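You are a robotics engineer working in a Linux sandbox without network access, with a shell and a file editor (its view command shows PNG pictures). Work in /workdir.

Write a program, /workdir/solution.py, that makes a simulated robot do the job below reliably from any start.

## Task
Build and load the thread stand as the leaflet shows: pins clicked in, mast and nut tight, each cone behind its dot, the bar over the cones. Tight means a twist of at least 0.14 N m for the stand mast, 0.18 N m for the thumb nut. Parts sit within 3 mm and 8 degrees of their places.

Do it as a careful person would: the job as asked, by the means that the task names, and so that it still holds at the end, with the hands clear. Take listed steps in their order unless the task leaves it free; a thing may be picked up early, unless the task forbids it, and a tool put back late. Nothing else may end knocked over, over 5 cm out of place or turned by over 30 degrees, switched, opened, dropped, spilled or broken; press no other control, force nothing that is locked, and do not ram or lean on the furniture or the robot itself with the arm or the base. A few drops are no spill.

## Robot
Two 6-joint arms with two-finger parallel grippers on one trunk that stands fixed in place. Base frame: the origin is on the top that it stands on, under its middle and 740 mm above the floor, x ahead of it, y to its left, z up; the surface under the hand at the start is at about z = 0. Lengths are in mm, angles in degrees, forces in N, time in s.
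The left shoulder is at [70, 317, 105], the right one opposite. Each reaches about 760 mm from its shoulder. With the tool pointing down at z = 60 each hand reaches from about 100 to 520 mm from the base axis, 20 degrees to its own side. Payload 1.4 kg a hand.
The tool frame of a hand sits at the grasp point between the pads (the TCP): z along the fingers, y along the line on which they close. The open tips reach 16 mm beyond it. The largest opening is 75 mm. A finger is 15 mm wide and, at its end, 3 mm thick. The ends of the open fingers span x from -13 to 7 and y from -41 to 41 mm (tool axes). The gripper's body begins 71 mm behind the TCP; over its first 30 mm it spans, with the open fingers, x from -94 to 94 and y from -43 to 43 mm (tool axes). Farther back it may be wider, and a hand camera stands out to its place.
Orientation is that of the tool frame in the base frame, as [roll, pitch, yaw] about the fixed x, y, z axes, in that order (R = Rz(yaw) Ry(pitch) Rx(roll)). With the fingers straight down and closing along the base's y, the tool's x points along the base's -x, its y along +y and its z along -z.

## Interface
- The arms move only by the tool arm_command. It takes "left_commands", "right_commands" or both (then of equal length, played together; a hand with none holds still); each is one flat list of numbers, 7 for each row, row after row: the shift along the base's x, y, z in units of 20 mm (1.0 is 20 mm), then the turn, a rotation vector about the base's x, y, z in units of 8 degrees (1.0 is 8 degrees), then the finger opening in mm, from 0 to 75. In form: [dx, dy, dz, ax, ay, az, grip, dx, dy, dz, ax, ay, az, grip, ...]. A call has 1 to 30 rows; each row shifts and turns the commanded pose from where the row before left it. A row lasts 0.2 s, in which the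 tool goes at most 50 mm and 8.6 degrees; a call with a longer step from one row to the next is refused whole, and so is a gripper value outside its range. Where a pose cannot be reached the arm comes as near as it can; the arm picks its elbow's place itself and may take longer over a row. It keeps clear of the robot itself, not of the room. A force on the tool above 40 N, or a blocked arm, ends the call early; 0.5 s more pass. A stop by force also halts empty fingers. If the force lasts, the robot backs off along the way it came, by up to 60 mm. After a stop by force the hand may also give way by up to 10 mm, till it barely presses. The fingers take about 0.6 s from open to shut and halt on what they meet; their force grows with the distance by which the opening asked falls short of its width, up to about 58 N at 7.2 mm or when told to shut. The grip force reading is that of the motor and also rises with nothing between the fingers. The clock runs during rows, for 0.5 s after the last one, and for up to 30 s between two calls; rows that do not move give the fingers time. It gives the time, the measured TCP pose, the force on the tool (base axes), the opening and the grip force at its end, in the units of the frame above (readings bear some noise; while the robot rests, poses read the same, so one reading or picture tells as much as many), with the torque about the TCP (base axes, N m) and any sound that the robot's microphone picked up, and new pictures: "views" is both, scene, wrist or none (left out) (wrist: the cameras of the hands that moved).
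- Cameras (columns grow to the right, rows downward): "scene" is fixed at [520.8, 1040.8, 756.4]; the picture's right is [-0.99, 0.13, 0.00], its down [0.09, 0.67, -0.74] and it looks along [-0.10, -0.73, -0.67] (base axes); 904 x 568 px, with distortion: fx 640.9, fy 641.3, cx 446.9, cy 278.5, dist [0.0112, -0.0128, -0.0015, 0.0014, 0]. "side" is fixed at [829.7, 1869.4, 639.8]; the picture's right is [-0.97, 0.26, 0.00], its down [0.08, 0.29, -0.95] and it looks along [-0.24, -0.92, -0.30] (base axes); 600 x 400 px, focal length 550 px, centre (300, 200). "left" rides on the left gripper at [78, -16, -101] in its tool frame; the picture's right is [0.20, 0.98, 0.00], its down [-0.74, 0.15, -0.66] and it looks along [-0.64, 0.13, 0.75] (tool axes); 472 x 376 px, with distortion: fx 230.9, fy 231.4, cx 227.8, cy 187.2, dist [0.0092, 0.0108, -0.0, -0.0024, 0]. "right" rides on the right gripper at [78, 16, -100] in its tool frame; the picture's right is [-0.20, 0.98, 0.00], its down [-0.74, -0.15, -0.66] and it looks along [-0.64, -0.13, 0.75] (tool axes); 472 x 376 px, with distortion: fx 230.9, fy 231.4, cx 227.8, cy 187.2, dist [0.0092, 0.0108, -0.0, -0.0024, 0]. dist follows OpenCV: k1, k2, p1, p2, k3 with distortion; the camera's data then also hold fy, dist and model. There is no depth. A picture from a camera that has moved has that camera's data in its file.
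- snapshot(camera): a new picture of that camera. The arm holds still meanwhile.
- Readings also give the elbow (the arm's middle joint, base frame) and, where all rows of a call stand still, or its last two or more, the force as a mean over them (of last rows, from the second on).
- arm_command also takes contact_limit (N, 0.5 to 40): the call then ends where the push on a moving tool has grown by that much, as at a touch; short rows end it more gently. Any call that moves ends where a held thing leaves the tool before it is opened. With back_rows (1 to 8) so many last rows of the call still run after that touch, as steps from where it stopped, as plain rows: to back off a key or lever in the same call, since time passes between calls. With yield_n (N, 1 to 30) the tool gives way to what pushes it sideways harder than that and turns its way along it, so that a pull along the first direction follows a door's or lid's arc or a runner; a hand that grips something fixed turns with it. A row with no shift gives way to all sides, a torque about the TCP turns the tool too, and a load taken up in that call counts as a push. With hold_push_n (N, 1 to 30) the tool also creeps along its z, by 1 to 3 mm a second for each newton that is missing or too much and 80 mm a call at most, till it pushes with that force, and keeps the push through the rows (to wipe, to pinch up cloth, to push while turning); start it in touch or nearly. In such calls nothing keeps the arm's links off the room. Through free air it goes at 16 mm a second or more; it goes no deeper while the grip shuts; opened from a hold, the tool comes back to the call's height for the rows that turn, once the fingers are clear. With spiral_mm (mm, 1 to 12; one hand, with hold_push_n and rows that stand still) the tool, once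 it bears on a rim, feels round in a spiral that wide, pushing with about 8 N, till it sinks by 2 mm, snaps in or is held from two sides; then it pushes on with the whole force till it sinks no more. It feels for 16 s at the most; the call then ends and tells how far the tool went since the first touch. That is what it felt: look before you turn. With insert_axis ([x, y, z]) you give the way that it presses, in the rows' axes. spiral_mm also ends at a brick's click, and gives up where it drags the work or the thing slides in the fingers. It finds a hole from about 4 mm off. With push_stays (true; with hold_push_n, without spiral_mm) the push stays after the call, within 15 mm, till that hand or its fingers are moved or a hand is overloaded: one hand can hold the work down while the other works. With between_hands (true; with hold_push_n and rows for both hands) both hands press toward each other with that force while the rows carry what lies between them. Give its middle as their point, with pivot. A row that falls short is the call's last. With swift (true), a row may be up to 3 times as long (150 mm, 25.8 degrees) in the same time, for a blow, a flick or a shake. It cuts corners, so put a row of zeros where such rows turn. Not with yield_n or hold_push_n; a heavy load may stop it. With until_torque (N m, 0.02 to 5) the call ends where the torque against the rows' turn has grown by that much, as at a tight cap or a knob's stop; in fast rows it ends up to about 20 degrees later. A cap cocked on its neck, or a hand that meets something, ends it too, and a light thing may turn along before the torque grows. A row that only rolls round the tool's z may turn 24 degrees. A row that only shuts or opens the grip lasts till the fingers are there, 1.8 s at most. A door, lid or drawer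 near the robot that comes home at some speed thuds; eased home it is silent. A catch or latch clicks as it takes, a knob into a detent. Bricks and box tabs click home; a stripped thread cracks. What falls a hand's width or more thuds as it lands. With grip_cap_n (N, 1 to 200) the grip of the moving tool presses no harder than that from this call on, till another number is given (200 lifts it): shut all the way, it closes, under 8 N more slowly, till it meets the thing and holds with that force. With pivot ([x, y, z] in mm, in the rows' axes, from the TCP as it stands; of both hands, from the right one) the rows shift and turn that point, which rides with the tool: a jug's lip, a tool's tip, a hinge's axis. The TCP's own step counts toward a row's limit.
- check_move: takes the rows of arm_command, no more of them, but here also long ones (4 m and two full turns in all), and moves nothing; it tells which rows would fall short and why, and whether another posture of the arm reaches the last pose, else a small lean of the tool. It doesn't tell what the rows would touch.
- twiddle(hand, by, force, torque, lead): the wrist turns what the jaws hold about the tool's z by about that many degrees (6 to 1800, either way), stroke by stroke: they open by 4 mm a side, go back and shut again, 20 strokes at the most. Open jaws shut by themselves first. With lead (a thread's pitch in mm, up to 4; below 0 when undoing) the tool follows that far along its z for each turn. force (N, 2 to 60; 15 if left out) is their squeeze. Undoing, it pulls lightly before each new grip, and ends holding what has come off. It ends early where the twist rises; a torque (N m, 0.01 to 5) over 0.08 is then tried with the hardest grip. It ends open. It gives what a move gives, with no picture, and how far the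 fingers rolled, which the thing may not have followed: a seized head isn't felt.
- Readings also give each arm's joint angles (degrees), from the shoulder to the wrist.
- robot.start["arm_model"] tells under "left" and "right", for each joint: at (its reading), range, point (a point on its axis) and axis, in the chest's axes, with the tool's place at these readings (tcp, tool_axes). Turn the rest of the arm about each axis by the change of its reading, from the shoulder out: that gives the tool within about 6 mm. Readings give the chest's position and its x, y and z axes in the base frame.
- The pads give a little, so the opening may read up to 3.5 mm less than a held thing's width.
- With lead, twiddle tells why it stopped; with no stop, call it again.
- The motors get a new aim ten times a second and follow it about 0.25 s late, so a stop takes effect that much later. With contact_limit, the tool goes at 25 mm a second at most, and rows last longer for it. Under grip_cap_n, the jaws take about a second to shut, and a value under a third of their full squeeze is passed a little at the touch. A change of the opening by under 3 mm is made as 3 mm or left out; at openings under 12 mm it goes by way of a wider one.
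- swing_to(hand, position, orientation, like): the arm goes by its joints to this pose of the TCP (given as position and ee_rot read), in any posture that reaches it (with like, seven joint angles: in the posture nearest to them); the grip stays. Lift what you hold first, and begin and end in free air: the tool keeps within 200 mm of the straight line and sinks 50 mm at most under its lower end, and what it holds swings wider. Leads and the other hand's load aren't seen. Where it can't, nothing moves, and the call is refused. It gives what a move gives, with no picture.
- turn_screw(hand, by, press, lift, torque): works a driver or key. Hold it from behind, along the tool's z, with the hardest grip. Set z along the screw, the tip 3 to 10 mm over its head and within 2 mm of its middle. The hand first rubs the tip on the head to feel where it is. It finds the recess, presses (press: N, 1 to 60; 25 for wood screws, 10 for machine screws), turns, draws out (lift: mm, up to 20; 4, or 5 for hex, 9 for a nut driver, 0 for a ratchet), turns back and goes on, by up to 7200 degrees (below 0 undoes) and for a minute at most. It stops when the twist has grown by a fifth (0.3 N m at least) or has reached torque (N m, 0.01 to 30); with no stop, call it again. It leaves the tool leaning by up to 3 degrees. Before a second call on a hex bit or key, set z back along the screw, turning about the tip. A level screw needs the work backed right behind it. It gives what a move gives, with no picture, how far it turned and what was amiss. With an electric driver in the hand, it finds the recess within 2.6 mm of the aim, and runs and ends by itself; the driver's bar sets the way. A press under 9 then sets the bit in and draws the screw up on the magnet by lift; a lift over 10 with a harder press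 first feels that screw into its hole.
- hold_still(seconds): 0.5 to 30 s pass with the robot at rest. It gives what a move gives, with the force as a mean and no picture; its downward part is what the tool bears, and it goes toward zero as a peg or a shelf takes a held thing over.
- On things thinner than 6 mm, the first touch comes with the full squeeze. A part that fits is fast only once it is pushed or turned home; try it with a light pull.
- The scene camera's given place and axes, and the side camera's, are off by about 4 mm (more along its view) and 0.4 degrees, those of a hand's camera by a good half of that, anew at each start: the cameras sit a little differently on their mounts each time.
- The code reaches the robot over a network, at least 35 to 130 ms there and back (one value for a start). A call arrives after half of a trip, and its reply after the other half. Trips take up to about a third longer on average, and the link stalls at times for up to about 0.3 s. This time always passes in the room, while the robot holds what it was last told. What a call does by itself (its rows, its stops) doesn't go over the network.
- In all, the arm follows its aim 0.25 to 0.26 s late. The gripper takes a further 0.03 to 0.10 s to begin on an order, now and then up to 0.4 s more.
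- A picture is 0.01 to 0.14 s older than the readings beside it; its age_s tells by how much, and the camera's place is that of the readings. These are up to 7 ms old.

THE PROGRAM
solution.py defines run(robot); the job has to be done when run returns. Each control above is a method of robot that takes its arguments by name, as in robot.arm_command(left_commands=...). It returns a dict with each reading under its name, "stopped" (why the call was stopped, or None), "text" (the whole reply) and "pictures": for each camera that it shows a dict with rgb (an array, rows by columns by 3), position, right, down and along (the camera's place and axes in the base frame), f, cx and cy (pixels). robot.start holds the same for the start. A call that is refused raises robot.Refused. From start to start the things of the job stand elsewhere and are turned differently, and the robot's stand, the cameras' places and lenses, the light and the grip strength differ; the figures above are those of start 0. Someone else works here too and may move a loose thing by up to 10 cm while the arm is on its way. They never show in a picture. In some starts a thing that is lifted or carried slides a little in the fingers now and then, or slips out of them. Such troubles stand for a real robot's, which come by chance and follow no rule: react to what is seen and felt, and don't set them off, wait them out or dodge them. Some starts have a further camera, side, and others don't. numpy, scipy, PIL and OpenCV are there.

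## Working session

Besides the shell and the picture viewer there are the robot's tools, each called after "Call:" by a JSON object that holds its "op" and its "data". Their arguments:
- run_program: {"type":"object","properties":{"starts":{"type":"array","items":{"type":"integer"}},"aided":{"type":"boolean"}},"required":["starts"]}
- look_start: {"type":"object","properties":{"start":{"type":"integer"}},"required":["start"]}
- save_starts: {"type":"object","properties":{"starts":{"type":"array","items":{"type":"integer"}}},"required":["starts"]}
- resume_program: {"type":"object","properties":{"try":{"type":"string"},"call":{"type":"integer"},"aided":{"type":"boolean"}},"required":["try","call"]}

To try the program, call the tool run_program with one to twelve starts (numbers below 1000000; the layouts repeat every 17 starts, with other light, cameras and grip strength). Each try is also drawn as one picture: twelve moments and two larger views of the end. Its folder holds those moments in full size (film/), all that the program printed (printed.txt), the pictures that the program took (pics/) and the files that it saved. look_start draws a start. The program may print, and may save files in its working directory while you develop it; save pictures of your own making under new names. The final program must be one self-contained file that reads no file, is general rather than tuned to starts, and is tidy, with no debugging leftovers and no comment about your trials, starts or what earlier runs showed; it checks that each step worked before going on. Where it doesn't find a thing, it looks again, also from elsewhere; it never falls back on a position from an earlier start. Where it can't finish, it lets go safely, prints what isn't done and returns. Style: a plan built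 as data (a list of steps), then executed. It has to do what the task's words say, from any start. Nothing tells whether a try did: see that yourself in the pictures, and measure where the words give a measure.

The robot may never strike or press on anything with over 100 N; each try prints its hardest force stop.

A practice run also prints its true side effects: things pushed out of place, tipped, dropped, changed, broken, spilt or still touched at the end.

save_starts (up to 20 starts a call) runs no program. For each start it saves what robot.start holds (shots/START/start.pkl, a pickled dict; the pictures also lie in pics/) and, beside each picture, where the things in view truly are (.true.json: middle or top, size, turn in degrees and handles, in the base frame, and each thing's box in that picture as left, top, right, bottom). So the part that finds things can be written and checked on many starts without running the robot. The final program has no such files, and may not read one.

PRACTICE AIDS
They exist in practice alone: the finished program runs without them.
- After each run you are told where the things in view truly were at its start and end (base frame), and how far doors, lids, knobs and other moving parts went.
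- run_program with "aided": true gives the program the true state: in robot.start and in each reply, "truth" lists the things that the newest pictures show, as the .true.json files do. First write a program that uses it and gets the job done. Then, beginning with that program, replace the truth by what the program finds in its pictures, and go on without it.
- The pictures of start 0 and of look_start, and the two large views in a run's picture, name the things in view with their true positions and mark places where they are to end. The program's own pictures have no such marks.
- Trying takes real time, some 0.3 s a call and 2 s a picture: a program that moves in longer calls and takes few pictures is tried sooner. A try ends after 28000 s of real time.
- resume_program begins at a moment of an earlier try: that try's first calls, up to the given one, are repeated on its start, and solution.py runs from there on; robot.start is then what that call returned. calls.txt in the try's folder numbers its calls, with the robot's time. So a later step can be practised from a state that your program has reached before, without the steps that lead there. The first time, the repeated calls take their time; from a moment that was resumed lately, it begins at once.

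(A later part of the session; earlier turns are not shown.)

View /workdir/tmp/slips.png

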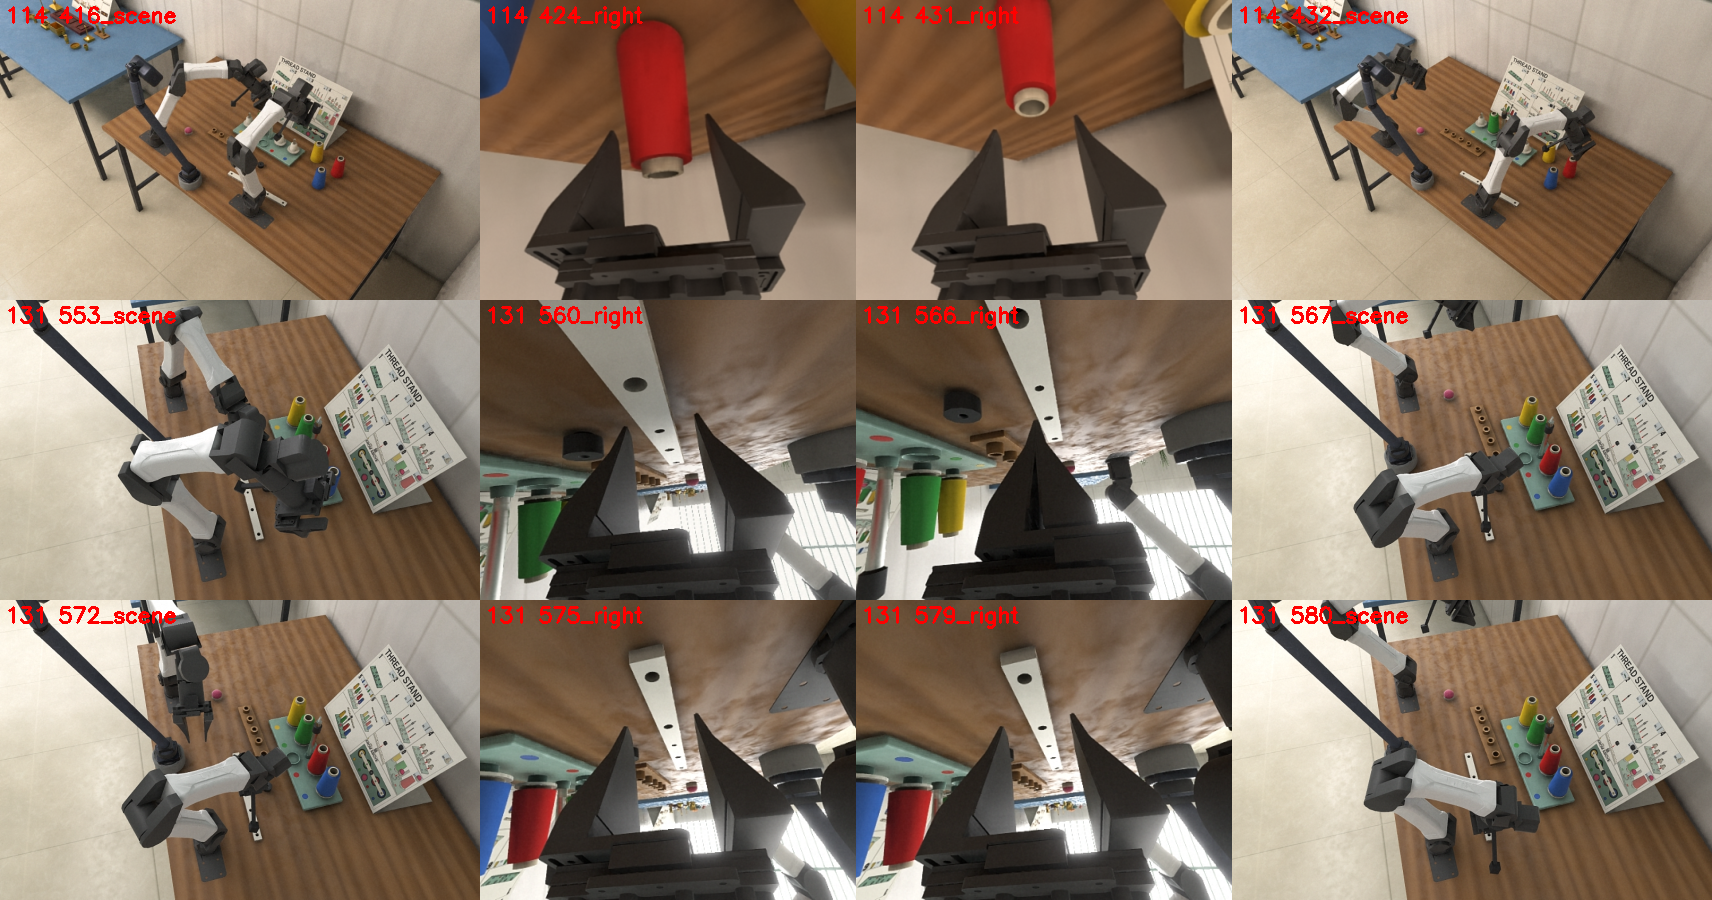

